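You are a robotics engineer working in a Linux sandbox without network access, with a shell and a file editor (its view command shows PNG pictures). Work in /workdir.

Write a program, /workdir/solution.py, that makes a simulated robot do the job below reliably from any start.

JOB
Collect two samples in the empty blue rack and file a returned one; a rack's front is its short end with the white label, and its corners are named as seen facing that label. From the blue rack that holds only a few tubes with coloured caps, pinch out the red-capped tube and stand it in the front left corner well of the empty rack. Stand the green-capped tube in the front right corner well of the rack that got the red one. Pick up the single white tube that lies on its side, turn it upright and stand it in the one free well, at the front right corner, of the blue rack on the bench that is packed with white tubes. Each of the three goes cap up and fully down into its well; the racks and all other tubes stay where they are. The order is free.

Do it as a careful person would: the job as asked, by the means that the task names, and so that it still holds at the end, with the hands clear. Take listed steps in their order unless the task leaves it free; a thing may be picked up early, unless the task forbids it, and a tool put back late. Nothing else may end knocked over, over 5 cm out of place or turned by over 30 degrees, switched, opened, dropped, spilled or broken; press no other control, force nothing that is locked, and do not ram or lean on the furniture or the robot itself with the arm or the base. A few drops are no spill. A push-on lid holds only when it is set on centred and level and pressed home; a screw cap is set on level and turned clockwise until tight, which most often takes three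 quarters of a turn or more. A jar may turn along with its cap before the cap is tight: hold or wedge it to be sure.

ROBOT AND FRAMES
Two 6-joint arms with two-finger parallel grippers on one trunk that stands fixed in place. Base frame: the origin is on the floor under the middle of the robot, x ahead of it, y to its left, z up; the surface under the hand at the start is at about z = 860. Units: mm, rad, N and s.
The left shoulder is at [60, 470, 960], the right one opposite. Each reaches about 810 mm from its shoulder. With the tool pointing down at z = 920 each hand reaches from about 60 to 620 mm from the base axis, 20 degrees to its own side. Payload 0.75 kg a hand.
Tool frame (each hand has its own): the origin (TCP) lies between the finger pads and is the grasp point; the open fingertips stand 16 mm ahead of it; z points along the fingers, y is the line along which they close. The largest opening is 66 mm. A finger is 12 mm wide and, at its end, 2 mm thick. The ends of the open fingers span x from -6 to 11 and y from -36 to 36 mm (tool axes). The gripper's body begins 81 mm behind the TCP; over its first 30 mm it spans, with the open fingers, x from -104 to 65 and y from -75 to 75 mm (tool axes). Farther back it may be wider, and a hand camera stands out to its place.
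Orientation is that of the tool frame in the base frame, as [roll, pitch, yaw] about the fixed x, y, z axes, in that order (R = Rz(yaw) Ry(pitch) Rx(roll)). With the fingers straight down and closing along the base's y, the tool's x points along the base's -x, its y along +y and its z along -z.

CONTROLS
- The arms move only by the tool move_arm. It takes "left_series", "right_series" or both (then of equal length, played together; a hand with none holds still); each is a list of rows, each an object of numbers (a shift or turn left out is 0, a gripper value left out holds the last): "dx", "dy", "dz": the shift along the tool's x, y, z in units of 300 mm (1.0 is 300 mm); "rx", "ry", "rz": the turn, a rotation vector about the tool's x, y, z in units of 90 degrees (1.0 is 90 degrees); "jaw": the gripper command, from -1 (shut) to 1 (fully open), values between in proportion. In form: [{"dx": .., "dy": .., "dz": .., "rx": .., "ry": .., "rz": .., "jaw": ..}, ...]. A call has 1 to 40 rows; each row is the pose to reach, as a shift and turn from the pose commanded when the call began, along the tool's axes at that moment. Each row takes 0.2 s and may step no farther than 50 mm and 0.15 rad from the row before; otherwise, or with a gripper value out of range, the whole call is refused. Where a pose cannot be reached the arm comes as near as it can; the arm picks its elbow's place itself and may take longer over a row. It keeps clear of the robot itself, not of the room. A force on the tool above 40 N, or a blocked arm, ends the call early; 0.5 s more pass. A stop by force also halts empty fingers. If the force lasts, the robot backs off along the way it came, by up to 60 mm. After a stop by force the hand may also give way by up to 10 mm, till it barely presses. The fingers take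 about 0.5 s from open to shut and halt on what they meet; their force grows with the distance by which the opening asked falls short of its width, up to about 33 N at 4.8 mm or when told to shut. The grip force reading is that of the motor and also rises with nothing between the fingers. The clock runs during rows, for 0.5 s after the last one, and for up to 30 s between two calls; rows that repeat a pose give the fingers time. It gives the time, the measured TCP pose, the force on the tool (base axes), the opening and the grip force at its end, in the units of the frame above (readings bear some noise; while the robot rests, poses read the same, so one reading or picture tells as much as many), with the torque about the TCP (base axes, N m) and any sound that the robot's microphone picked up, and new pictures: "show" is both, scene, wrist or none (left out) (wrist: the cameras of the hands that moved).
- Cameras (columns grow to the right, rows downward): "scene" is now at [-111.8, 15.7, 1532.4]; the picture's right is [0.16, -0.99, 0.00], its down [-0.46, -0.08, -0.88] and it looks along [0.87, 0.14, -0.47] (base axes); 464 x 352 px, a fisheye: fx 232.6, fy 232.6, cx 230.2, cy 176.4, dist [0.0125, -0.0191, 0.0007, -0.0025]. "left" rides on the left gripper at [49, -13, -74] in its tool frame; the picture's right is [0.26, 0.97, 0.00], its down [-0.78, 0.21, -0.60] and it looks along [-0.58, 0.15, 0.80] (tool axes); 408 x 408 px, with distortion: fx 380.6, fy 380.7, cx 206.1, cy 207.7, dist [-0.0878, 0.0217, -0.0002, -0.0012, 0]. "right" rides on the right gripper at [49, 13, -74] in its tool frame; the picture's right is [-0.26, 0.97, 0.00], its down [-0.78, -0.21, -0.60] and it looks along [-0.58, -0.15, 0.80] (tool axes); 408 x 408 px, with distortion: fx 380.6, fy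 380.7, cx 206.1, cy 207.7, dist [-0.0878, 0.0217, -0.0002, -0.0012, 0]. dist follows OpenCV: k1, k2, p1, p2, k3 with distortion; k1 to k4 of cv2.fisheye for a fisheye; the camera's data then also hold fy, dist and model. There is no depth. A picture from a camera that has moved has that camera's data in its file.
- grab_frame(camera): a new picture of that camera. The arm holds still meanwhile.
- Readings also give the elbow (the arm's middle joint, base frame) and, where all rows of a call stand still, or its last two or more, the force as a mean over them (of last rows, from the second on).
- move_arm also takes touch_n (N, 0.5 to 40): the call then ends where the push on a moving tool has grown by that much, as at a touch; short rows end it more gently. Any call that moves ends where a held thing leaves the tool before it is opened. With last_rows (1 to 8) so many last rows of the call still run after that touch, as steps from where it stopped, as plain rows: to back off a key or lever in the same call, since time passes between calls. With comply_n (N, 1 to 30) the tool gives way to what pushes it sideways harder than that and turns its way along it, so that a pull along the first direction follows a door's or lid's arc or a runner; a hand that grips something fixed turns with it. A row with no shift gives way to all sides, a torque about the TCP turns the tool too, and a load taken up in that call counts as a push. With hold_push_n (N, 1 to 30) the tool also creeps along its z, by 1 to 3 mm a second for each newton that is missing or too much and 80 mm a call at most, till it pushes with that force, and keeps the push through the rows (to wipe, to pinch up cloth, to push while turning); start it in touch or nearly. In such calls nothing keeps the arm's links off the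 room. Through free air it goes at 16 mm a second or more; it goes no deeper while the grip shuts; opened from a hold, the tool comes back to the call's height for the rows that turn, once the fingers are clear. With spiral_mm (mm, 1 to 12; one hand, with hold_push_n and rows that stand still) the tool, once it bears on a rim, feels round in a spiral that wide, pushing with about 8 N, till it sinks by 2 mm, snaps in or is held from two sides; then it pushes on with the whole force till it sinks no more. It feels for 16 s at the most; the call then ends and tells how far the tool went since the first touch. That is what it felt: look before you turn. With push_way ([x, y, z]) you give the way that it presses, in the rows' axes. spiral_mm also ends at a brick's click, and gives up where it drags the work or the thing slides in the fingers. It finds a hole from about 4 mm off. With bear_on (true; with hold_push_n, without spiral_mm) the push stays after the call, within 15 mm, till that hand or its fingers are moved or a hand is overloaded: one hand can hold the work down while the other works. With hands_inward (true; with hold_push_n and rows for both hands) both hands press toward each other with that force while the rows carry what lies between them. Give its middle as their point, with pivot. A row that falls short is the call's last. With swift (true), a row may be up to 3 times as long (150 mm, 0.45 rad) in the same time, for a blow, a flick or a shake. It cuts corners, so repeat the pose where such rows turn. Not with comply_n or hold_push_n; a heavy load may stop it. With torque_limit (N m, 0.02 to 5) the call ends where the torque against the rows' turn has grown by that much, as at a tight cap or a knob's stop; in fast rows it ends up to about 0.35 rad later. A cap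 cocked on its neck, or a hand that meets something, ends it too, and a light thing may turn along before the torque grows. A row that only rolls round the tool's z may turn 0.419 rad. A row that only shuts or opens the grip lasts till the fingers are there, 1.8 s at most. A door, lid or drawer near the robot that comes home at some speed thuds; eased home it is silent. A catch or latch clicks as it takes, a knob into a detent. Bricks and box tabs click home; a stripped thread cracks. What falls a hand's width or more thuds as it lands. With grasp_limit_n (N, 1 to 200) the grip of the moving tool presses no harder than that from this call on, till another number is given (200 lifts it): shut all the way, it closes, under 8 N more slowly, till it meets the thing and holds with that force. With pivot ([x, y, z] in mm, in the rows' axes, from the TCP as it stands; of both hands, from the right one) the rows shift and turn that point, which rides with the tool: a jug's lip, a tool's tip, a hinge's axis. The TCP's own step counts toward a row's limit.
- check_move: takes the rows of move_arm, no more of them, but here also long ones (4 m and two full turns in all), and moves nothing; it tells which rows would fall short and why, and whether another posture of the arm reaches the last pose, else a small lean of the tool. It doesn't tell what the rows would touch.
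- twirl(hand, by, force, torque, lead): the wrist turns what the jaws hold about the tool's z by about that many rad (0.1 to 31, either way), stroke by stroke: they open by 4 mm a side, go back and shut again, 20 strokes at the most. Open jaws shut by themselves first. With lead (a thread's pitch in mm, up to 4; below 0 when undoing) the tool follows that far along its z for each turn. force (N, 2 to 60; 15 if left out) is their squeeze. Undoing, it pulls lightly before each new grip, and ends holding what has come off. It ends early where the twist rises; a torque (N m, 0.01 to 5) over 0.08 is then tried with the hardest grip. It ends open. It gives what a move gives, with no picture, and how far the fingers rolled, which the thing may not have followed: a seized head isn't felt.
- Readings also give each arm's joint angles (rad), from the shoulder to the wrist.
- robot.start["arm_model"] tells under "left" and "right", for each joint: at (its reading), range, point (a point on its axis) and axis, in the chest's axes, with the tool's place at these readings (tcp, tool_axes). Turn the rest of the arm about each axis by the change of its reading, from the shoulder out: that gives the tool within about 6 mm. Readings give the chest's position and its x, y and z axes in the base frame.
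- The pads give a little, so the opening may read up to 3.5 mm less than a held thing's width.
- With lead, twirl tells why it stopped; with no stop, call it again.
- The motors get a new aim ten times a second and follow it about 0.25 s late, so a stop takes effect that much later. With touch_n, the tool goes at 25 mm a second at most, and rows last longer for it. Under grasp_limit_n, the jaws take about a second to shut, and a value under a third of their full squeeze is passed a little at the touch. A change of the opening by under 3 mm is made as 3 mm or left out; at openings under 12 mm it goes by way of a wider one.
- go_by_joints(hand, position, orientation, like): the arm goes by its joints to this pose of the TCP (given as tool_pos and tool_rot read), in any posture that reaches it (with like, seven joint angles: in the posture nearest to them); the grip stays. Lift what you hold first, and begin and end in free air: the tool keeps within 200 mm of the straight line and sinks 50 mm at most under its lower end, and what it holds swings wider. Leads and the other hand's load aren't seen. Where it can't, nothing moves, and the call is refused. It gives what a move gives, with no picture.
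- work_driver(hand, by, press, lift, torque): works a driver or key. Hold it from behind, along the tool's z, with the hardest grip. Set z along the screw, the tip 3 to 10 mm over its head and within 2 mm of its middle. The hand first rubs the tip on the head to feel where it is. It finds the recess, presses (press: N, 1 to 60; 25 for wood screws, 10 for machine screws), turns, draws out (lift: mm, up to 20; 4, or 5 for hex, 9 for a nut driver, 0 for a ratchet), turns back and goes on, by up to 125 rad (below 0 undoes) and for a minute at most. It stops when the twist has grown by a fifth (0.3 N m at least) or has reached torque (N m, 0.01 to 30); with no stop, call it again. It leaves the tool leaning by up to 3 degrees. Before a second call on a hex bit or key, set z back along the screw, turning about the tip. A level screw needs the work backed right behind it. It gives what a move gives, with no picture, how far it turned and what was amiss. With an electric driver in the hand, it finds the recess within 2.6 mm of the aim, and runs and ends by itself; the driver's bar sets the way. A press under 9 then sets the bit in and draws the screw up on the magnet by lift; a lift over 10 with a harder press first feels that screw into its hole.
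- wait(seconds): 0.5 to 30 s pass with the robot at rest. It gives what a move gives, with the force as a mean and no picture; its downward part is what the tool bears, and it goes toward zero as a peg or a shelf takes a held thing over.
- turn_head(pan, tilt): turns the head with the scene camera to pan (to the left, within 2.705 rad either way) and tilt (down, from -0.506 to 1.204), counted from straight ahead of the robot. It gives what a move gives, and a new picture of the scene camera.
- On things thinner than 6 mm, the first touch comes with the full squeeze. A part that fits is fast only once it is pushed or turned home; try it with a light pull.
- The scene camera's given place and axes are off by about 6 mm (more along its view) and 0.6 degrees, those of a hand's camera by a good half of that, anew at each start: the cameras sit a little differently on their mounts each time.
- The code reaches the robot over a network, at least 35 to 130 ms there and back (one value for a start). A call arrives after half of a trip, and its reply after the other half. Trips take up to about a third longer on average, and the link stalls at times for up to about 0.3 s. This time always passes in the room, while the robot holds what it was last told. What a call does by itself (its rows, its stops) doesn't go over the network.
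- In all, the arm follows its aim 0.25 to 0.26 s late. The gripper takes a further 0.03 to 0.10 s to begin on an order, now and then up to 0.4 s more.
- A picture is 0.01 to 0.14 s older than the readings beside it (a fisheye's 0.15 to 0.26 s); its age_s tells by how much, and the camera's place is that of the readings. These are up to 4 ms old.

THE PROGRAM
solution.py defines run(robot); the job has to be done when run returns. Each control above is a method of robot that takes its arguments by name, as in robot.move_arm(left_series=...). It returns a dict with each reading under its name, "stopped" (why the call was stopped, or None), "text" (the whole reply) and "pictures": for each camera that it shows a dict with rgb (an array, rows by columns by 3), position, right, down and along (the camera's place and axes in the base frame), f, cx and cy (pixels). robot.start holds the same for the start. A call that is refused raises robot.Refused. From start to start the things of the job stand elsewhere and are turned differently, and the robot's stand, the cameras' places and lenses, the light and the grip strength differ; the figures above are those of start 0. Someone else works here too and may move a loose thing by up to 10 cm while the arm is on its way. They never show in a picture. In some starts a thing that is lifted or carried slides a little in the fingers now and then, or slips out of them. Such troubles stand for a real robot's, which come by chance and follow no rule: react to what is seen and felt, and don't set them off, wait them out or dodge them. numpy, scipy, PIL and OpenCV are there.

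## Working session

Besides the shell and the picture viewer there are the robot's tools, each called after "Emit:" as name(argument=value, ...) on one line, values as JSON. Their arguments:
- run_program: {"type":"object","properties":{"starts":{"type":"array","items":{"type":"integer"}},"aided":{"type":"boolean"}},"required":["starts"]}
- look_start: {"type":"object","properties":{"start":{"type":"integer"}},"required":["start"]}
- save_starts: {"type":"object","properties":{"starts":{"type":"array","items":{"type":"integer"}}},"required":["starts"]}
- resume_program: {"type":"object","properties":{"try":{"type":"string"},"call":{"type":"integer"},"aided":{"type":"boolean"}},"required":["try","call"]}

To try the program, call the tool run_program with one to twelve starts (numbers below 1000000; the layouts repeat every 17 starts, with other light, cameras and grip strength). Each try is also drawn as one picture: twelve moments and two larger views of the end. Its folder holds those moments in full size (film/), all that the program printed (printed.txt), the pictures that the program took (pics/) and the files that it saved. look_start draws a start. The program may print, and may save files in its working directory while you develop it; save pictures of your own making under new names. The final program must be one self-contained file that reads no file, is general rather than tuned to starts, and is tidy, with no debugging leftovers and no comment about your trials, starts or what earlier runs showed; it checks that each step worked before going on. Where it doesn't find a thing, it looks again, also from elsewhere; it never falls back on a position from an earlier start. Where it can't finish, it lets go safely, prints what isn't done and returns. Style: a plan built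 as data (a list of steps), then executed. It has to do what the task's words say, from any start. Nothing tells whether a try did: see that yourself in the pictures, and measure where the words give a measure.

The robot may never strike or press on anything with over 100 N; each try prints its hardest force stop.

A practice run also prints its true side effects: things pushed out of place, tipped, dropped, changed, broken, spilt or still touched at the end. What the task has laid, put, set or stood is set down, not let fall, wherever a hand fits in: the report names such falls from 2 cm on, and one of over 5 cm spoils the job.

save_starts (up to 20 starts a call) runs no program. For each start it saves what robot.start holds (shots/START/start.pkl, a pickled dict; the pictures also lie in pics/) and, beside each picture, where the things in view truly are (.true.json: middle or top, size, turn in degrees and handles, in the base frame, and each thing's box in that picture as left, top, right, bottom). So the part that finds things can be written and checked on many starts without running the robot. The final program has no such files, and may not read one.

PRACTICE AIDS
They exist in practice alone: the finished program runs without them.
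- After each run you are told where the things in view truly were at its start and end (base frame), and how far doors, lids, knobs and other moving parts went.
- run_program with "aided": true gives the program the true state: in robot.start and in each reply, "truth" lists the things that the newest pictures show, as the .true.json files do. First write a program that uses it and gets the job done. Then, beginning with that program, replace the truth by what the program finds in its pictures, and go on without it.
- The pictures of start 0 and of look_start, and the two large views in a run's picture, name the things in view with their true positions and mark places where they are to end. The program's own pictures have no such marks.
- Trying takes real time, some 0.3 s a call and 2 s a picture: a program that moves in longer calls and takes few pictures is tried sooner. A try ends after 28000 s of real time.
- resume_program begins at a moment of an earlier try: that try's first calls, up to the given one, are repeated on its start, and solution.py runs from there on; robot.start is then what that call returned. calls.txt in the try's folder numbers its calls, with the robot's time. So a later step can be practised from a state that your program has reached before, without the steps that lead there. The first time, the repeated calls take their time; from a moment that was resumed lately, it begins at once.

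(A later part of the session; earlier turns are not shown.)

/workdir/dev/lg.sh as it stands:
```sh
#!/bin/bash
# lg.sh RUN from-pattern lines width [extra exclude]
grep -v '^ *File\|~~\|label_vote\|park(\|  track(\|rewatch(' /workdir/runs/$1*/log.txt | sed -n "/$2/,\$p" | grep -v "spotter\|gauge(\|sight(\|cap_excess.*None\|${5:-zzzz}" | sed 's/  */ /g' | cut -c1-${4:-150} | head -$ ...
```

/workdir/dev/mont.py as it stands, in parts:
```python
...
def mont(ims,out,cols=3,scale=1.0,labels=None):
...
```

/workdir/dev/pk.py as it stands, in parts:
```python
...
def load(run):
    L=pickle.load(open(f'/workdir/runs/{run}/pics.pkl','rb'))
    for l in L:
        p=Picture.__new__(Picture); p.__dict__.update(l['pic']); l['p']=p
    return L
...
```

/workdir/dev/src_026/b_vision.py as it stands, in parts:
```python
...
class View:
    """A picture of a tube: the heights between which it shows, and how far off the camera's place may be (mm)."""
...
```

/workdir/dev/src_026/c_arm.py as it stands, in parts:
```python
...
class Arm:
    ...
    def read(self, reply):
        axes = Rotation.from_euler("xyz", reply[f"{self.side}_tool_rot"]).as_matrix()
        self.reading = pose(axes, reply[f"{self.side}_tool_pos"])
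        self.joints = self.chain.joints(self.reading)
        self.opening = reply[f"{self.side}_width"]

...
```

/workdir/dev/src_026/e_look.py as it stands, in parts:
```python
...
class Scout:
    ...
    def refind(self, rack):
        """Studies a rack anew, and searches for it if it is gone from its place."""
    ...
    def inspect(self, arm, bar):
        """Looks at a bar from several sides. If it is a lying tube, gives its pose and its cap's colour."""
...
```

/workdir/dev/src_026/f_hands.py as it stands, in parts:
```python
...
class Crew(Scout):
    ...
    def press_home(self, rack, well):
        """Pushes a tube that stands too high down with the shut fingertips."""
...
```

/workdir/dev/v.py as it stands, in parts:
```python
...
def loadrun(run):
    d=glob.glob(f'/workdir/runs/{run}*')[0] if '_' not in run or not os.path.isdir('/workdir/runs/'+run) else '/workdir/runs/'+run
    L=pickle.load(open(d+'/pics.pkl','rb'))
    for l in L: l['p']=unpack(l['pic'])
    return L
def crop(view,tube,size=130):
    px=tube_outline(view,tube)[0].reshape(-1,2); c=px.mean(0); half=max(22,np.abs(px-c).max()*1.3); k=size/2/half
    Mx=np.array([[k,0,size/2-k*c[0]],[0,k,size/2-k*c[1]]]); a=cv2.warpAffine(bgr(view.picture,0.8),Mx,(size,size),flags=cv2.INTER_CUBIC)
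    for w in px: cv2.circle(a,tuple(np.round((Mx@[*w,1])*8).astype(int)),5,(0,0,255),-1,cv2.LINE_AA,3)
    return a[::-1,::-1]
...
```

Emit:
run_program(starts=[0,1,5,7,8,9,10,11], aided=true)

```text
start 0: the program ran to its end; ended at 333 s after 221 calls; force stops 0; side effects: none; picture: runs/027_start0/film.png
truly, at the start (base frame, mm): empty rack well a1 top [410.0, 57.0, 862.0], turned 170.0 degrees; green capped tube middle [520.0, -31.0, 881.0], turned -90.0 degrees; empty rack well h1 top [348.0, 68.0, 862.0], turned 170.0 degrees; stray tube middle [410.0, 179.0, 864.0], turned -90.0 degrees; full rack well h1 top [370.0, -201.0, 862.0], turned -90.0 degrees; sample tube middle [371.0, -139.0, 883.0], turned 135.0 degrees; sample tube middle [371.0, -148.0, 883.0], turned 90.0 degrees; sample tube middle [380.0, -138.0, 883.0], turned 180.0 degrees; sample tube middle [370.0, -157.0, 883.0], turned 0.0 degrees; sample tube middle [379.0, -148.0, 883.0], turned 45.0 degrees; sample tube middle [371.0, -166.0, 883.0], turned 135.0 degrees; sample tube middle [388.0, -138.0, 883.0], turned -90.0 degrees; sample tube middle [379.0, -157.0, 883.0], turned 45.0 degrees; sample tube middle [388.0, -147.0, 883.0], turned -45.0 degrees; sample tube middle [380.0, -166.0, 883.0], turned 135.0 degrees; sample tube middle [370.0, -175.0, 883.0], turned 0.0 degrees
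truly, at the end (base frame, mm): red capped tube middle [411.0, 57.0, 881.0], turned -158.0 degrees; empty rack well a1 top [411.0, 57.0, 862.0], turned 170.0 degrees; green capped tube middle [349.0, 68.0, 881.0], turned -93.0 degrees; empty rack well h1 top [349.0, 68.0, 862.0], turned 170.0 degrees; full rack well h1 top [371.0, -202.0, 862.0], turned -90.0 degrees; sample tube middle [398.0, -202.0, 883.0], turned 0.0 degrees; sample tube middle [389.0, -193.0, 883.0], turned -45.0 degrees; sample tube middle [407.0, -202.0, 883.0], turned -45.0 degrees; sample tube middle [398.0, -193.0, 883.0], turned 0.0 degrees; sample tube middle [416.0, -202.0, 883.0], turned -180.0 degrees; sample tube middle [389.0, -184.0, 883.0], turned -180.0 degrees; sample tube middle [407.0, -193.0, 883.0], turned -90.0 degrees; sample tube middle [379.0, -175.0, 883.0], turned 135.0 degrees; sample tube middle [397.0, -184.0, 883.0], turned -90.0 degrees; sample tube middle [425.0, -202.0, 883.0], turned 90.0 degrees; sample tube middle [416.0, -193.0, 883.0], turned -45.0 degrees
truly, parts that move: clear key slides from 0 (shut) to 2 (open) mm: -0 at the start, -0 to -0 on the way, -0 at the end; covers drawer slides from 0 (shut) to 380 (open) mm: 0 at the start, 0 to 0 on the way, 0 at the end; picker guard slides from 0 (shut) to 300 (open) mm: 0 at the start, 0 to 0 on the way, 0 at the end; scanner hood turns from 0 (shut) to 100 (open) degrees: -0 at the start, -0 to -0 on the way, -0 at the end
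All three tubes stand in their wells.

start 1: the program ran to its end; ended at 328 s after 209 calls; force stops 0; side effects: none; picture: runs/027_start1/film.png
truly, at the start (base frame, mm): empty rack well a1 top [365.0, 35.0, 862.0], turned 153.0 degrees; empty rack well h1 top [309.0, 64.0, 862.0], turned 153.0 degrees; stray tube middle [360.0, 179.0, 864.0], turned -90.0 degrees; full rack well h1 top [320.0, -201.0, 862.0], turned -90.0 degrees; sample tube middle [320.0, -157.0, 883.0], turned 0.0 degrees; sample tube middle [321.0, -166.0, 883.0], turned 135.0 degrees; sample tube middle [329.0, -157.0, 883.0], turned 45.0 degrees; sample tube middle [321.0, -148.0, 883.0], turned 90.0 degrees; sample tube middle [330.0, -166.0, 883.0], turned 135.0 degrees; sample tube middle [329.0, -148.0, 883.0], turned 45.0 degrees; sample tube middle [320.0, -175.0, 883.0], turned 0.0 degrees; sample tube middle [330.0, -175.0, 883.0], turned 135.0 degrees; sample tube middle [338.0, -157.0, 883.0], turned 0.0 degrees; sample tube middle [339.0, -166.0, 883.0], turned 135.0 degrees; sample tube middle [321.0, -139.0, 883.0], turned 135.0 degrees; sample tube middle [338.0, -147.0, 883.0], turned -45.0 degrees
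truly, at the end (base frame, mm): red capped tube middle [363.0, 36.0, 881.0], turned -169.0 degrees; empty rack well a1 top [364.0, 36.0, 862.0], turned 153.0 degrees; green capped tube middle [308.0, 65.0, 881.0], turned -92.0 degrees; empty rack well h1 top [308.0, 64.0, 862.0], turned 153.0 degrees; stray tube middle [321.0, -202.0, 883.0], turned 135.0 degrees; full rack well h1 top [321.0, -202.0, 862.0], turned -90.0 degrees; sample tube middle [330.0, -202.0, 883.0], turned -45.0 degrees; sample tube middle [339.0, -202.0, 883.0], turned -90.0 degrees; sample tube middle [348.0, -202.0, 883.0], turned 0.0 degrees; sample tube middle [321.0, -193.0, 883.0], turned 0.0 degrees; sample tube middle [357.0, -202.0, 883.0], turned -45.0 degrees; sample tube middle [330.0, -193.0, 883.0], turned -180.0 degrees; sample tube middle [339.0, -193.0, 883.0], turned -45.0 degrees; sample tube middle [366.0, -202.0, 883.0], turned -180.0 degrees; sample tube middle [348.0, -193.0, 883.0], turned 0.0 degrees; sample tube middle [375.0, -202.0, 883.0], turned 90.0 degrees
truly, parts that move: scan key slides from 0 (shut) to 2 (open) mm: -0 at the start, -0 to -0 on the way, -0 at the end; scanner hood turns from 0 (shut) to 100 (open) degrees: -0 at the start, -0 to -0 on the way, -0 at the end; covers drawer slides from 0 (shut) to 380 (open) mm: 0 at the start, 0 to 0 on the way, 0 at the end; clear key slides from 0 (shut) to 2 (open) mm: -0 at the start, -0 to -0 on the way, -0 at the end
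All three tubes stand in their wells.

start 5: the program ran to its end; ended at 354 s after 220 calls; force stops 0; side effects: none; picture: runs/027_start5/film.png
truly, at the start (base frame, mm): red capped tube middle [470.0, 32.0, 881.0], turned -90.0 degrees; empty rack well a1 top [386.0, -2.0, 862.0], turned 100.0 degrees; green capped tube middle [470.0, -31.0, 881.0], turned -90.0 degrees; empty rack well h1 top [375.0, 60.0, 862.0], turned 100.0 degrees; stray tube middle [360.0, 179.0, 864.0], turned -90.0 degrees; full rack well h1 top [320.0, -201.0, 862.0], turned -90.0 degrees; sample tube middle [321.0, -139.0, 883.0], turned 135.0 degrees; sample tube middle [321.0, -148.0, 883.0], turned 90.0 degrees; sample tube middle [320.0, -157.0, 883.0], turned 0.0 degrees; sample tube middle [330.0, -138.0, 883.0], turned 180.0 degrees; sample tube middle [321.0, -166.0, 883.0], turned 135.0 degrees; sample tube middle [329.0, -148.0, 883.0], turned 45.0 degrees; sample tube middle [329.0, -157.0, 883.0], turned 45.0 degrees; sample tube middle [320.0, -175.0, 883.0], turned 0.0 degrees; sample tube middle [338.0, -138.0, 883.0], turned -90.0 degrees; sample tube middle [330.0, -166.0, 883.0], turned 135.0 degrees
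truly, at the end (base frame, mm): red capped tube middle [385.0, -3.0, 881.0], turned -139.0 degrees; empty rack well a1 top [385.0, -3.0, 862.0], turned 100.0 degrees; green capped tube middle [374.0, 60.0, 881.0], turned -79.0 degrees; empty rack well h1 top [374.0, 59.0, 862.0], turned 100.0 degrees; full rack well h1 top [320.0, -201.0, 862.0], turned -90.0 degrees; sample tube middle [383.0, -201.0, 883.0], turned 90.0 degrees; sample tube middle [392.0, -201.0, 883.0], turned 0.0 degrees; sample tube middle [383.0, -192.0, 883.0], turned 135.0 degrees; sample tube middle [401.0, -201.0, 883.0], turned 90.0 degrees; sample tube middle [374.0, -183.0, 883.0], turned 0.0 degrees; sample tube middle [392.0, -192.0, 883.0], turned 90.0 degrees; sample tube middle [410.0, -201.0, 883.0], turned -135.0 degrees; sample tube middle [383.0, -183.0, 883.0], turned 45.0 degrees; sample tube middle [365.0, -174.0, 883.0], turned -45.0 degrees; sample tube middle [401.0, -192.0, 883.0], turned 45.0 degrees; sample tube middle [419.0, -201.0, 883.0], turned -45.0 degrees
truly, parts that move: clear key slides from 0 (shut) to 2 (open) mm: -0 at the start, -0 to -0 on the way, -0 at the end; scanner hood turns from 0 (shut) to 100 (open) degrees: -0 at the start, -0 to -0 on the way, -0 at the end; scan key slides from 0 (shut) to 2 (open) mm: -0 at the start, -0 to -0 on the way, -0 at the end; covers drawer slides from 0 (shut) to 380 (open) mm: 0 at the start, 0 to 0 on the way, 0 at the end; picker guard slides from 0 (shut) to 300 (open) mm: 0 at the start, 0 to 0 on the way, 0 at the end
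All three tubes stand in their wells.

start 7: the program ran to its end; ended at 450 s after 263 calls; force stops 0; side effects: none; picture: runs/027_start7/film.png
truly, at the start (base frame, mm): empty rack well a1 top [346.0, 68.0, 862.0], turned -156.0 degrees; empty rack well h1 top [288.0, 42.0, 862.0], turned -156.0 degrees; stray tube middle [360.0, 179.0, 864.0], turned -90.0 degrees; full rack well h1 top [320.0, -201.0, 862.0], turned -90.0 degrees; sample tube middle [321.0, -148.0, 883.0], turned 90.0 degrees; sample tube middle [321.0, -139.0, 883.0], turned 135.0 degrees; sample tube middle [320.0, -157.0, 883.0], turned 0.0 degrees; sample tube middle [329.0, -148.0, 883.0], turned 45.0 degrees; sample tube middle [329.0, -157.0, 883.0], turned 45.0 degrees; sample tube middle [330.0, -138.0, 883.0], turned 180.0 degrees; sample tube middle [321.0, -166.0, 883.0], turned 135.0 degrees; sample tube middle [338.0, -147.0, 883.0], turned -45.0 degrees; sample tube middle [330.0, -166.0, 883.0], turned 135.0 degrees; sample tube middle [338.0, -157.0, 883.0], turned 0.0 degrees; sample tube middle [338.0, -138.0, 883.0], turned -90.0 degrees; sample tube middle [320.0, -175.0, 883.0], turned 0.0 degrees
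truly, at the end (base frame, mm): red capped tube middle [345.0, 68.0, 881.0], turned -111.0 degrees; empty rack well a1 top [346.0, 68.0, 862.0], turned -156.0 degrees; green capped tube middle [288.0, 42.0, 881.0], turned -110.0 degrees; empty rack well h1 top [288.0, 42.0, 862.0], turned -156.0 degrees; full rack well h1 top [321.0, -202.0, 862.0], turned -90.0 degrees; sample tube middle [330.0, -202.0, 883.0], turned -45.0 degrees; sample tube middle [339.0, -202.0, 883.0], turned -90.0 degrees; sample tube middle [348.0, -202.0, 883.0], turned 0.0 degrees; sample tube middle [357.0, -202.0, 883.0], turned -45.0 degrees; sample tube middle [330.0, -193.0, 883.0], turned -180.0 degrees; sample tube middle [339.0, -193.0, 883.0], turned -45.0 degrees; sample tube middle [366.0, -202.0, 883.0], turned -180.0 degrees; sample tube middle [348.0, -193.0, 883.0], turned 0.0 degrees; sample tube middle [321.0, -184.0, 883.0], turned -180.0 degrees; sample tube middle [375.0, -202.0, 883.0], turned 90.0 degrees; sample tube middle [357.0, -193.0, 883.0], turned -90.0 degrees
truly, parts that move: scan key slides from 0 (shut) to 2 (open) mm: -0 at the start, -0 to -0 on the way, -0 at the end; scanner hood turns from 0 (shut) to 100 (open) degrees: -0 at the start, -0 to -0 on the way, -0 at the end; covers drawer slides from 0 (shut) to 380 (open) mm: 0 at the start, 0 to 0 on the way, 0 at the end; clear key slides from 0 (shut) to 2 (open) mm: -0 at the start, -0 to -0 on the way, -0 at the end; picker guard slides from 0 (shut) to 300 (open) mm: 0 at the start, 0 to 0 on the way, 0 at the end
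All three tubes stand in their wells.

start 8: the program ran to its end; ended at 353 s after 235 calls; force stops 0; side effects: none; picture: runs/027_start8/film.png
truly, at the start (base frame, mm): red capped tube middle [520.0, 32.0, 881.0], turned -90.0 degrees; empty rack well a1 top [386.0, 51.0, 862.0], turned -151.0 degrees; green capped tube middle [520.0, -31.0, 881.0], turned -90.0 degrees; empty rack well h1 top [331.0, 20.0, 862.0], turned -151.0 degrees; stray tube middle [410.0, 179.0, 864.0], turned -90.0 degrees; full rack well h1 top [370.0, -201.0, 862.0], turned -90.0 degrees; empty tube rack middle [382.0, -8.0, 872.0], turned -151.0 degrees; sample tube middle [371.0, -139.0, 883.0], turned 135.0 degrees; tube cap middle [520.0, 32.0, 902.0], turned -90.0 degrees; sample tube middle [371.0, -148.0, 883.0], turned 90.0 degrees; sample tube middle [370.0, -157.0, 883.0], turned 0.0 degrees; sample tube middle [380.0, -138.0, 883.0], turned 180.0 degrees; sample tube middle [371.0, -166.0, 883.0], turned 135.0 degrees; sample tube middle [379.0, -148.0, 883.0], turned 45.0 degrees; sample tube middle [379.0, -157.0, 883.0], turned 45.0 degrees; sample tube middle [370.0, -175.0, 883.0], turned 0.0 degrees
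truly, at the end (base frame, mm): red capped tube middle [384.0, 50.0, 881.0], turned -129.0 degrees; empty rack well a1 top [384.0, 50.0, 862.0], turned -150.0 degrees; green capped tube middle [329.0, 19.0, 881.0], turned -122.0 degrees; empty rack well h1 top [329.0, 19.0, 862.0], turned -150.0 degrees; stray tube middle [372.0, -201.0, 883.0], turned -180.0 degrees; full rack well h1 top [372.0, -202.0, 862.0], turned -90.0 degrees; sample tube middle [381.0, -202.0, 883.0], turned -43.0 degrees; sample tube middle [372.0, -193.0, 883.0], turned 0.0 degrees; sample tube middle [390.0, -202.0, 883.0], turned -90.0 degrees; sample tube middle [381.0, -193.0, 883.0], turned -180.0 degrees; sample tube middle [399.0, -202.0, 883.0], turned 0.0 degrees; sample tube middle [371.0, -184.0, 883.0], turned -180.0 degrees; sample tube middle [390.0, -193.0, 883.0], turned -45.0 degrees; sample tube middle [408.0, -202.0, 883.0], turned -45.0 degrees; sample tube middle [380.0, -184.0, 883.0], turned 135.0 degrees; sample tube middle [399.0, -193.0, 883.0], turned 0.0 degrees
truly, parts that move: clear key slides from 0 (shut) to 2 (open) mm: -0 at the start, -0 to -0 on the way, -0 at the end; scan key slides from 0 (shut) to 2 (open) mm: -0 at the start, -0 to -0 on the way, -0 at the end; scanner hood turns from 0 (shut) to 100 (open) degrees: -0 at the start, -0 to -0 on the way, -0 at the end; covers drawer slides from 0 (shut) to 380 (open) mm: 0 at the start, 0 to 0 on the way, 0 at the end
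The green tube: the tube landed on the well's rim.
The green tube: the tube was not seen clearly in the fingers.
All three tubes stand in their wells.

start 9: the program ran to its end; ended at 415 s after 253 calls; force stops 0; side effects: none; picture: runs/027_start9/film.png
truly, at the start (base frame, mm): empty rack well a1 top [335.0, 66.0, 862.0], turned -77.0 degrees; green capped tube middle [520.0, 19.0, 881.0], turned -90.0 degrees; empty rack well h1 top [349.0, 5.0, 862.0], turned -77.0 degrees; stray tube middle [410.0, 229.0, 864.0], turned -90.0 degrees; full rack well h1 top [370.0, -151.0, 862.0], turned -90.0 degrees; sample tube middle [371.0, -89.0, 883.0], turned 135.0 degrees; sample tube middle [371.0, -98.0, 883.0], turned 90.0 degrees; sample tube middle [370.0, -107.0, 883.0], turned 0.0 degrees; sample tube middle [371.0, -116.0, 883.0], turned 135.0 degrees; sample tube middle [380.0, -88.0, 883.0], turned 180.0 degrees; sample tube middle [379.0, -98.0, 883.0], turned 45.0 degrees; sample tube middle [370.0, -125.0, 883.0], turned 0.0 degrees; sample tube middle [379.0, -107.0, 883.0], turned 45.0 degrees; sample tube middle [380.0, -116.0, 883.0], turned 135.0 degrees; sample tube middle [371.0, -133.0, 883.0], turned 180.0 degrees; sample tube middle [388.0, -88.0, 883.0], turned -90.0 degrees
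truly, at the end (base frame, mm): red capped tube middle [333.0, 65.0, 881.0], turned -77.0 degrees; empty rack well a1 top [334.0, 65.0, 862.0], turned -76.0 degrees; green capped tube middle [349.0, 4.0, 881.0], turned -31.0 degrees; empty rack well h1 top [349.0, 3.0, 862.0], turned -76.0 degrees; stray tube middle [371.0, -152.0, 883.0], turned -45.0 degrees; full rack well h1 top [371.0, -152.0, 862.0], turned -90.0 degrees; sample tube middle [380.0, -152.0, 883.0], turned -45.0 degrees; sample tube middle [389.0, -152.0, 883.0], turned -90.0 degrees; sample tube middle [371.0, -143.0, 883.0], turned 0.0 degrees; sample tube middle [398.0, -152.0, 883.0], turned 0.0 degrees; sample tube middle [380.0, -143.0, 883.0], turned -180.0 degrees; sample tube middle [407.0, -152.0, 883.0], turned -45.0 degrees; sample tube middle [389.0, -143.0, 883.0], turned -45.0 degrees; sample tube middle [371.0, -134.0, 883.0], turned -180.0 degrees; sample tube middle [416.0, -152.0, 883.0], turned -180.0 degrees; sample tube middle [398.0, -143.0, 883.0], turned 0.0 degrees
truly, parts that move: clear key slides from 0 (shut) to 2 (open) mm: -0 at the start, -0 to -0 on the way, -0 at the end; scan key slides from 0 (shut) to 2 (open) mm: -0 at the start, -0 to -0 on the way, -0 at the end; scanner hood turns from 0 (shut) to 100 (open) degrees: -0 at the start, -0 to -0 on the way, -0 at the end; covers drawer slides from 0 (shut) to 380 (open) mm: 0 at the start, 0 to 0 on the way, 0 at the end; picker guard slides from 0 (shut) to 300 (open) mm: 0 at the start, 0 to 0 on the way, 0 at the end
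The red tube: the tube was not seen clearly in the fingers.
The red tube: the tube was not seen clearly in the fingers.
The green tube: the tube was not seen clearly in the fingers.
The white tube: the lying tube is not where it was.
All three tubes stand in their wells.

start 10: the program ran to its end; ended at 389 s after 243 calls; force stops 0; side effects: none; picture: runs/027_start10/film.png
truly, at the start (base frame, mm): red capped tube middle [470.0, 32.0, 881.0], turned -90.0 degrees; empty rack well a1 top [336.0, -36.0, 862.0], turned 53.0 degrees; green capped tube middle [470.0, -31.0, 881.0], turned -90.0 degrees; empty rack well h1 top [374.0, 14.0, 862.0], turned 53.0 degrees; stray tube middle [360.0, 179.0, 864.0], turned -90.0 degrees; full rack well h1 top [320.0, -201.0, 862.0], turned -90.0 degrees; empty tube rack middle [316.0, 19.0, 872.0], turned 53.0 degrees; sample tube middle [321.0, -139.0, 883.0], turned 135.0 degrees; sample tube middle [321.0, -148.0, 883.0], turned 90.0 degrees; sample tube middle [320.0, -157.0, 883.0], turned 0.0 degrees; sample tube middle [330.0, -138.0, 883.0], turned 180.0 degrees; sample tube middle [329.0, -148.0, 883.0], turned 45.0 degrees; sample tube middle [321.0, -166.0, 883.0], turned 135.0 degrees; sample tube middle [329.0, -157.0, 883.0], turned 45.0 degrees; sample tube middle [338.0, -138.0, 883.0], turned -90.0 degrees; sample tube middle [320.0, -175.0, 883.0], turned 0.0 degrees
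truly, at the end (base frame, mm): red capped tube middle [337.0, -36.0, 881.0], turned -98.0 degrees; empty rack well a1 top [337.0, -36.0, 862.0], turned 53.0 degrees; green capped tube middle [375.0, 14.0, 881.0], turned -41.0 degrees; empty rack well h1 top [375.0, 14.0, 862.0], turned 53.0 degrees; full rack well h1 top [320.0, -201.0, 862.0], turned -90.0 degrees; sample tube middle [356.0, -201.0, 883.0], turned -45.0 degrees; sample tube middle [366.0, -201.0, 883.0], turned 180.0 degrees; sample tube middle [375.0, -202.0, 883.0], turned 90.0 degrees; sample tube middle [356.0, -192.0, 883.0], turned -90.0 degrees; sample tube middle [365.0, -192.0, 883.0], turned -45.0 degrees; sample tube middle [384.0, -202.0, 883.0], turned 90.0 degrees; sample tube middle [347.0, -183.0, 883.0], turned -90.0 degrees; sample tube middle [374.0, -193.0, 883.0], turned 0.0 degrees; sample tube middle [392.0, -202.0, 883.0], turned 0.0 degrees; sample tube middle [356.0, -183.0, 883.0], turned -90.0 degrees; sample tube middle [384.0, -193.0, 883.0], turned 135.0 degrees
truly, parts that move: clear key slides from 0 (shut) to 2 (open) mm: -0 at the start, -0 to -0 on the way, -0 at the end; scanner hood turns from 0 (shut) to 100 (open) degrees: -0 at the start, -0 to -0 on the way, -0 at the end; scan key slides from 0 (shut) to 2 (open) mm: -0 at the start, -0 to -0 on the way, -0 at the end; covers drawer slides from 0 (shut) to 380 (open) mm: 0 at the start, 0 to 0 on the way, 0 at the end; picker guard slides from 0 (shut) to 300 (open) mm: 0 at the start, 0 to 0 on the way, 0 at the end
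The white tube: the lying tube is not where it was.
All three tubes stand in their wells.

start 11: the program ran to its end; ended at 399 s after 239 calls; force stops 0; side effects: none; picture: runs/027_start11/film.png
truly, at the start (base frame, mm): empty rack well a1 top [422.0, 10.0, 862.0], turned 68.0 degrees; empty rack well h1 top [446.0, 69.0, 862.0], turned 68.0 degrees; stray tube middle [410.0, 229.0, 864.0], turned -90.0 degrees; full rack well h1 top [370.0, -151.0, 862.0], turned -90.0 degrees; sample tube middle [370.0, -143.0, 883.0], turned 0.0 degrees; sample tube middle [371.0, -133.0, 883.0], turned 180.0 degrees; sample tube middle [370.0, -125.0, 883.0], turned 0.0 degrees; sample tube middle [371.0, -116.0, 883.0], turned 135.0 degrees; sample tube middle [380.0, -142.0, 883.0], turned 180.0 degrees; sample tube middle [379.0, -151.0, 883.0], turned -45.0 degrees; sample tube middle [380.0, -134.0, 883.0], turned 135.0 degrees; sample tube middle [380.0, -125.0, 883.0], turned 135.0 degrees; sample tube middle [370.0, -107.0, 883.0], turned 0.0 degrees; sample tube middle [380.0, -116.0, 883.0], turned 135.0 degrees; sample tube middle [388.0, -142.0, 883.0], turned -45.0 degrees; sample tube middle [388.0, -151.0, 883.0], turned -90.0 degrees
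truly, at the end (base frame, mm): red capped tube middle [423.0, 10.0, 881.0], turned -109.0 degrees; empty rack well a1 top [423.0, 10.0, 862.0], turned 68.0 degrees; green capped tube middle [446.0, 69.0, 881.0], turned -143.0 degrees; empty rack well h1 top [446.0, 69.0, 862.0], turned 68.0 degrees; full rack well h1 top [371.0, -152.0, 862.0], turned -90.0 degrees; sample tube middle [461.0, -151.0, 883.0], turned -135.0 degrees; sample tube middle [452.0, -142.0, 883.0], turned 45.0 degrees; sample tube middle [443.0, -133.0, 883.0], turned -135.0 degrees; sample tube middle [470.0, -151.0, 883.0], turned -45.0 degrees; sample tube middle [461.0, -142.0, 883.0], turned -45.0 degrees; sample tube middle [452.0, -133.0, 883.0], turned -45.0 degrees; sample tube middle [470.0, -142.0, 883.0], turned -180.0 degrees; sample tube middle [443.0, -124.0, 883.0], turned -135.0 degrees; full rack middle [420.0, -120.0, 872.0], turned -90.0 degrees; sample tube middle [461.0, -133.0, 883.0], turned 90.0 degrees; sample tube middle [434.0, -116.0, 883.0], turned 0.0 degrees
truly, parts that move: scan key slides from 0 (shut) to 2 (open) mm: -0 at the start, -0 to -0 on the way, -0 at the end; scanner hood turns from 0 (shut) to 100 (open) degrees: -0 at the start, -0 to -0 on the way, -0 at the end; covers drawer slides from 0 (shut) to 380 (open) mm: 0 at the start, 0 to 0 on the way, 0 at the end; picker guard slides from 0 (shut) to 300 (open) mm: 0 at the start, 0 to 0 on the way, 0 at the end; clear key slides from 0 (shut) to 2 (open) mm: -0 at the start, -0 to -0 on the way, -0 at the end
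The white tube: the tube was not seen clearly in the fingers.
The white tube: the rack is not where it was.
All three tubes stand in their wells.
```

```bash
cd /workdir; cat > dev/sm.py <<'E'
import sys,glob,pickle,re,numpy as np
for d in sorted(glob.glob('/workdir/runs/%s_*'%sys.argv[1]),key=lambda d:int(d.split('start')[1])):
    L=pickle.load(open(d+'/pics.pkl','rb')); T={}
    for l in L:
        for t in l['truth']: T[t['name']]=t
    out=[]
    for a,b,z in (('red capped tube','empty rack well a1',881),('green capped tube','empty rack well h1',881),('stray tube','full rack well h1',883)):
        if a in T and b in T:
            e=np.array(T[a]['centre'])-[*T[b]['top'][:2],z]; out.append('ok' if np.abs(e[:2]).max()<2.1 and abs(e[2])<.6 and T[a]['tilt']<6 else 'BAD%s t%s'%(e,T[a]['tilt']))
        else: out.append('?')
    log=open(d+'/log.txt').read().split('\n')
    cnt=lambda s: sum(s in x and '->' not in x and 'RAISED' not in x for x in log)
    moved=[re.sub(' +',' ',x) for x in log if 'TRUTH' in x and np.linalg.norm(np.diff(np.array(re.findall(r'-?\d+\.',x.split('TRUTH')[1]),float)[-6:].reshape(2,3),axis=0)[0,:2])>8]
    print(d.split('/')[-1],out,'pics',len(L),'press',cnt('press_home('),'inspect',cnt('inspect('),'refind',cnt('refind('),'STOP',cnt('STOPPED'),'LAG',cnt('LAG'),'surprise',cnt('surprise'),moved[:3])
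E
python3 dev/sm.py 027; grep -h -B3 'insert RAISED.*\(clearly\|not where\|slid\)' runs/027*/log.txt runs/026*/log.txt | grep 'measure\|sight' | sed 's/  */ /g' | cut -c1-150;  grep -B2 'line_up RAISED\|TROUBLE.*slid' runs/026*/log.txt | grep 'measure' | sed 's/  */ /g' | cut -c1-150
```

```text
027_start0 ['ok', 'ok', 'ok'] pics 60 press 0 inspect 2 refind 0 STOP 0 LAG 0 surprise 0 []
027_start1 ['ok', 'ok', 'ok'] pics 55 press 0 inspect 1 refind 0 STOP 0 LAG 0 surprise 0 []
027_start5 ['ok', 'ok', 'ok'] pics 59 press 0 inspect 1 refind 0 STOP 0 LAG 0 surprise 0 []
027_start7 ['ok', 'ok', 'ok'] pics 78 press 0 inspect 9 refind 0 STOP 0 LAG 0 surprise 0 [' 241.1 #148 TRUTH stray tube [360. 179. 864.] -> [382. 93. 864.]']
027_start8 ['ok', 'ok', 'ok'] pics 62 press 0 inspect 1 refind 0 STOP 0 LAG 0 surprise 0 []
027_start9 ['ok', 'ok', 'ok'] pics 74 press 0 inspect 3 refind 0 STOP 0 LAG 0 surprise 0 [' 281.1 #171 TRUTH stray tube [410. 229. 864.] -> [433. 216. 864.]', ' 286.4 #175 TRUTH stray tube [433. 216. 864.] -> [492. 178. 864.]']
027_start10 ['ok', 'ok', 'ok'] pics 68 press 0 inspect 2 refind 0 STOP 0 LAG 0 surprise 0 [' 249.1 #157 TRUTH stray tube [360. 179. 864.] -> [384. 224. 864.]']
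027_start11 ['ok', 'ok', 'ok'] pics 70 press 0 inspect 3 refind 1 STOP 0 LAG 0 surprise 0 []
 325.5 #194 measure (pic54,pic55) q [0.74 0.8 ] foot [ 0.4 -0.1 -0.5] cap [-1.9 0.1 -0.5]
 329.4 #197 sight(,left,rack1P,pic56) -> None
 200.4 #132 measure (pic36,pic37) q [0.6 0.74] foot [-0.1 0.4 0.1] cap [-1. -0.1 0.1]
 127.7 #67 measure (pic22,pic23) q [0.49 0.83] foot [0.1 0. 0.1] cap [ 0. -0. 0.1]
 133.6 #72 measure (pic25,pic26) q [0.46 0.94] foot [-0. -0.1 -0.1] cap [-0. 0. -0.1]
 203.9 #123 measure (pic37,pic38) q [0.54 0.71] foot [ 8.1 0.6 -6.1] cap [ 4.1 0.1 -6.3]
runs/026_start2/log.txt- 186.6 #124 measure (pic38,pic39) q [0.97 0.83] foot [-0.7 0.3 -4.1] cap [ 1.4 0.1 -4.2]
runs/026_start4/log.txt- 269.6 #177 measure (pic55,pic56) q [0.89 0.71] foot [ 2. -0.5 -3.5] cap [ 0.2 -0. -3.6]
```

```bash
cd /workdir && cat > dev/vv.py <<'E'
# vv.py cols size run:idx,idx ...  crops of the last trace (or the full picture with size>250)
import sys; B_=sys.argv[1:]; sys.argv=sys.argv[:1]
exec(open('/workdir/dev/v.py').read())
ims=[];lab=[];size=int(B_[1])
for item in B_[2:]:
    run,idx=item.split(':'); L=loadrun(run)
    for i in eval('np.r_['+idx+']'):
        l=L[i]; p=l['p']
        if l['traces'] and size<=250: t=l['traces'][-1]; ims.append(crop(View(p,t['camera'],t['span']),t['tube'],size)); lab.append(f"{run.split('start')[1]}#{i} {t['quality']:.2f}")
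        else: ims.append(cv2.resize(bgr(p,0.8),(size,size))[::-1,::-1]); lab.append(f"{run.split('start')[1]}#{i} {l['tag'][:6]}")
mont(ims,'/workdir/dev/m.png',int(B_[0]),1,lab)
E
python3 dev/vv.py 8 160 027_start11:54,55,56 027_start8:36,37 027_start9:22,23,25,26,37,38 026_start2:38,39 026_start4:55,56; grep -h 'measure' runs/027*/log.txt | grep -v '(pic[0-9]*,pic[0-9]*,pic\|(pic[0-9]*)' | sed 's/.*q \[//; s/\].*//' | tr '\n' ';' | sed 's/0\././g'; dev/lg.sh 027_start7 'fetch(,white' 26 120 'track_rack'
```

```text
.91 .89;1.   .89;.97 .91;.94 .74;.97 .89;.89 .8 ;1.   .83;1.   .74;.97 .91;1. 1.;.97 .94;.97 .71;.91 .91;.94 1.  ;.97 .91;1.  .8;.91 .71;.97 .66;.97 .91;.91 .97;1.   .86;.89 .89;.74 .8 ;.91 .71;1.   .77;1.   .86;.97 .69;.94 1.  ;.83 1.  ;.89 .69;1.   .71;1.   .97;1.   .91;.89 .97;.91 1.  ;.77 .83;1.  .8;.89 .97;1.   .89;.8  .83;.83 .94;.6  .74;1.   .83;.89 .86;.83 .83;.94 .71;.49 .83;.46 .94;.71 .86;.57 .91;.54 .71;1.   .91;.89 .83;.83 .94;.91 .77; 216.5 #135 fetch(,white,(rack2P,(7,0)))
 216.5 #135 find_lying(,white,[400. 0. 860.],0)
 216.5 #135 find_lying(,white,[400. 0. 860.],6)
 237.1 #145 inspect(,left,P([368.6 157.4 863.8] z[0. 1. 0.]))
 241.1 #148 TRUTH stray tube [360. 179. 864.] -> [382. 93. 864.]
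 261.3 #156 inspect(,left,P([303.2 67.7 863.8] z[0.5 0.87 0. ]))
 272.8 #161 inspect(,right,P([502.9 -24.6 888.8] z[-0.87 0.5 0. ]))
 285.2 #167 inspect(,right,P([504. -30.3 888.8] z[-0.77 0.64 0. ]))
 292.4 #171 inspect(,left,P([518.2 25.4 888.8] z[0.77 0.64 0. ]))
 305.3 #176 inspect(,left,P([470.8 -13.1 888.8] z[0.77 0.64 0. ]))
 313.4 #181 inspect(,right,P([512.8 -44.4 888.8] z[0.77 0.64 0. ]))
 326.2 #186 inspect(,left,P([286.2 30.9 888.8] z[0.5 0.87 0. ]))
 340.4 #191 find_lying(,white,[400. 0. 860.],45)
 344.2 #193 inspect(,left,P([394. 69.2 863.8] z[-0.17 0.98 0. ]))
 352.4 #197 inspect -> (P([387.5 111. 863.8] z[ 0.13 -0.99 -0. ]),white)
 352.4 #197 find_lying -> P([387.5 111. 863.8] z[ 0.13 -0.99 -0. ])
 352.4 #197 pick_lying(,left,P([387.5 111. 863.8] z[ 0.13 -0.99 -0. ]))
 358.3 #201 measure (pic64) q [0.98] foot [-0. 0.2 0. ] cap [0. 0.1 0. ]
 361.8 #204 descend 37:0.0,-0.3,0.2 29:0.5,0.0,0.2 22:0.9,0.0,-0.0 Fz6 
 362.7 #205 measure (pic65) q [0.9] foot [ 0. 0.1 -0.1] cap [-0. 0.1 -0.1]
 365.8 #208 descend 16:-0.8,-0.1,0.4 11:-0.2,0.2,-0.9 6:0.5,0.3,0.6 Fz6 
 367.6 #210 descend 2:0.3,-0.1,0.5 0:0.4,0.3,0.2 Fz4 
 369.0 #211 grip 5.7 30.1 P([16.9 -0. 11.4] z[-0.99 0. 0.13]) joints [-0.83 0.72 1.25 -0.03 1.13 0.66]
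 372.5 #213 deliver(,white,(rack2P,(7,0)),0)
 372.5 #213 hand_over(,left,P([12.5 0. 47.9] z[-0.26 0. -0.97]))
 372.5 #213 meeting(,left,P([12.5 0. 47.9] z[-0.26 0. -0.97])) -> (P([400.3 101.6 965.5] z[-0.57 -0.7 -0.43]),P([392.9 7
```

View /workdir/dev/m.png

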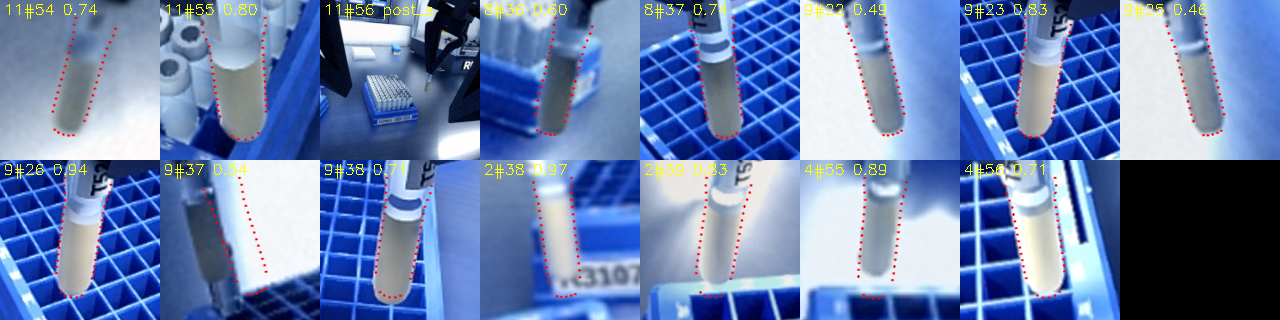

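```bash
cd /workdir; ls; ls src dev; wc -l src/*; cat dev/mk.sh
```

```text
__pycache__
dev
pics
runs
shots
solution.py
src
start0
dev:
base.py
dbg.py
e1.py
e10.py
e11.py
e12.py
e13.py
e14.py
e2.py
e3.py
e4.py
e5.py
e6.py
e7.py
e8.py
e9.py
ed.py
fing.pkl
fing.py
fing2.pkl
fing2.py
kin0.py
lat0.py
lg.sh
m.png
m0.png
m0_0.png
m0_1.png
m1.png
m1_0.png
m1_1.png
m2.png
m2_0.png
m2_1.png
m3.png
m5.png
mk.sh
mont.py
pk.py
post.pkl
sights.pkl
sm.py
src_022
src_026
survey.py
sweep.pkl
t1.py
t10.py
t11.py
t12.py
t13.py
t14.py
t15.py
t16.py
t17.py
t18.py
t19.py
t2.py
t20.py
t21.py
t22.py
t23.py
t24.py
t25.py
t26.py
t27.py
t28.py
t29.py
t3.py
t30.py
t31.py
t32.py
t33.py
t4.py
t5.py
t6.py
t7.py
t8.py
t9.py
util.py
v.py
vis0.py
vv.py
x.py
x1.py

src:
a_geom.py
b_vision.py
c_arm.py
d_world.py
e_look.py
f_hands.py
g_job.py
  144 src/a_geom.py
  605 src/b_vision.py
  243 src/c_arm.py
  100 src/d_world.py
  237 src/e_look.py
  260 src/f_hands.py
  140 src/g_job.py
 1729 total
#!/bin/bash
cd /workdir; cat src/[a-y]_*.py "$@" > solution.py; python3 -m py_compile solution.py
```

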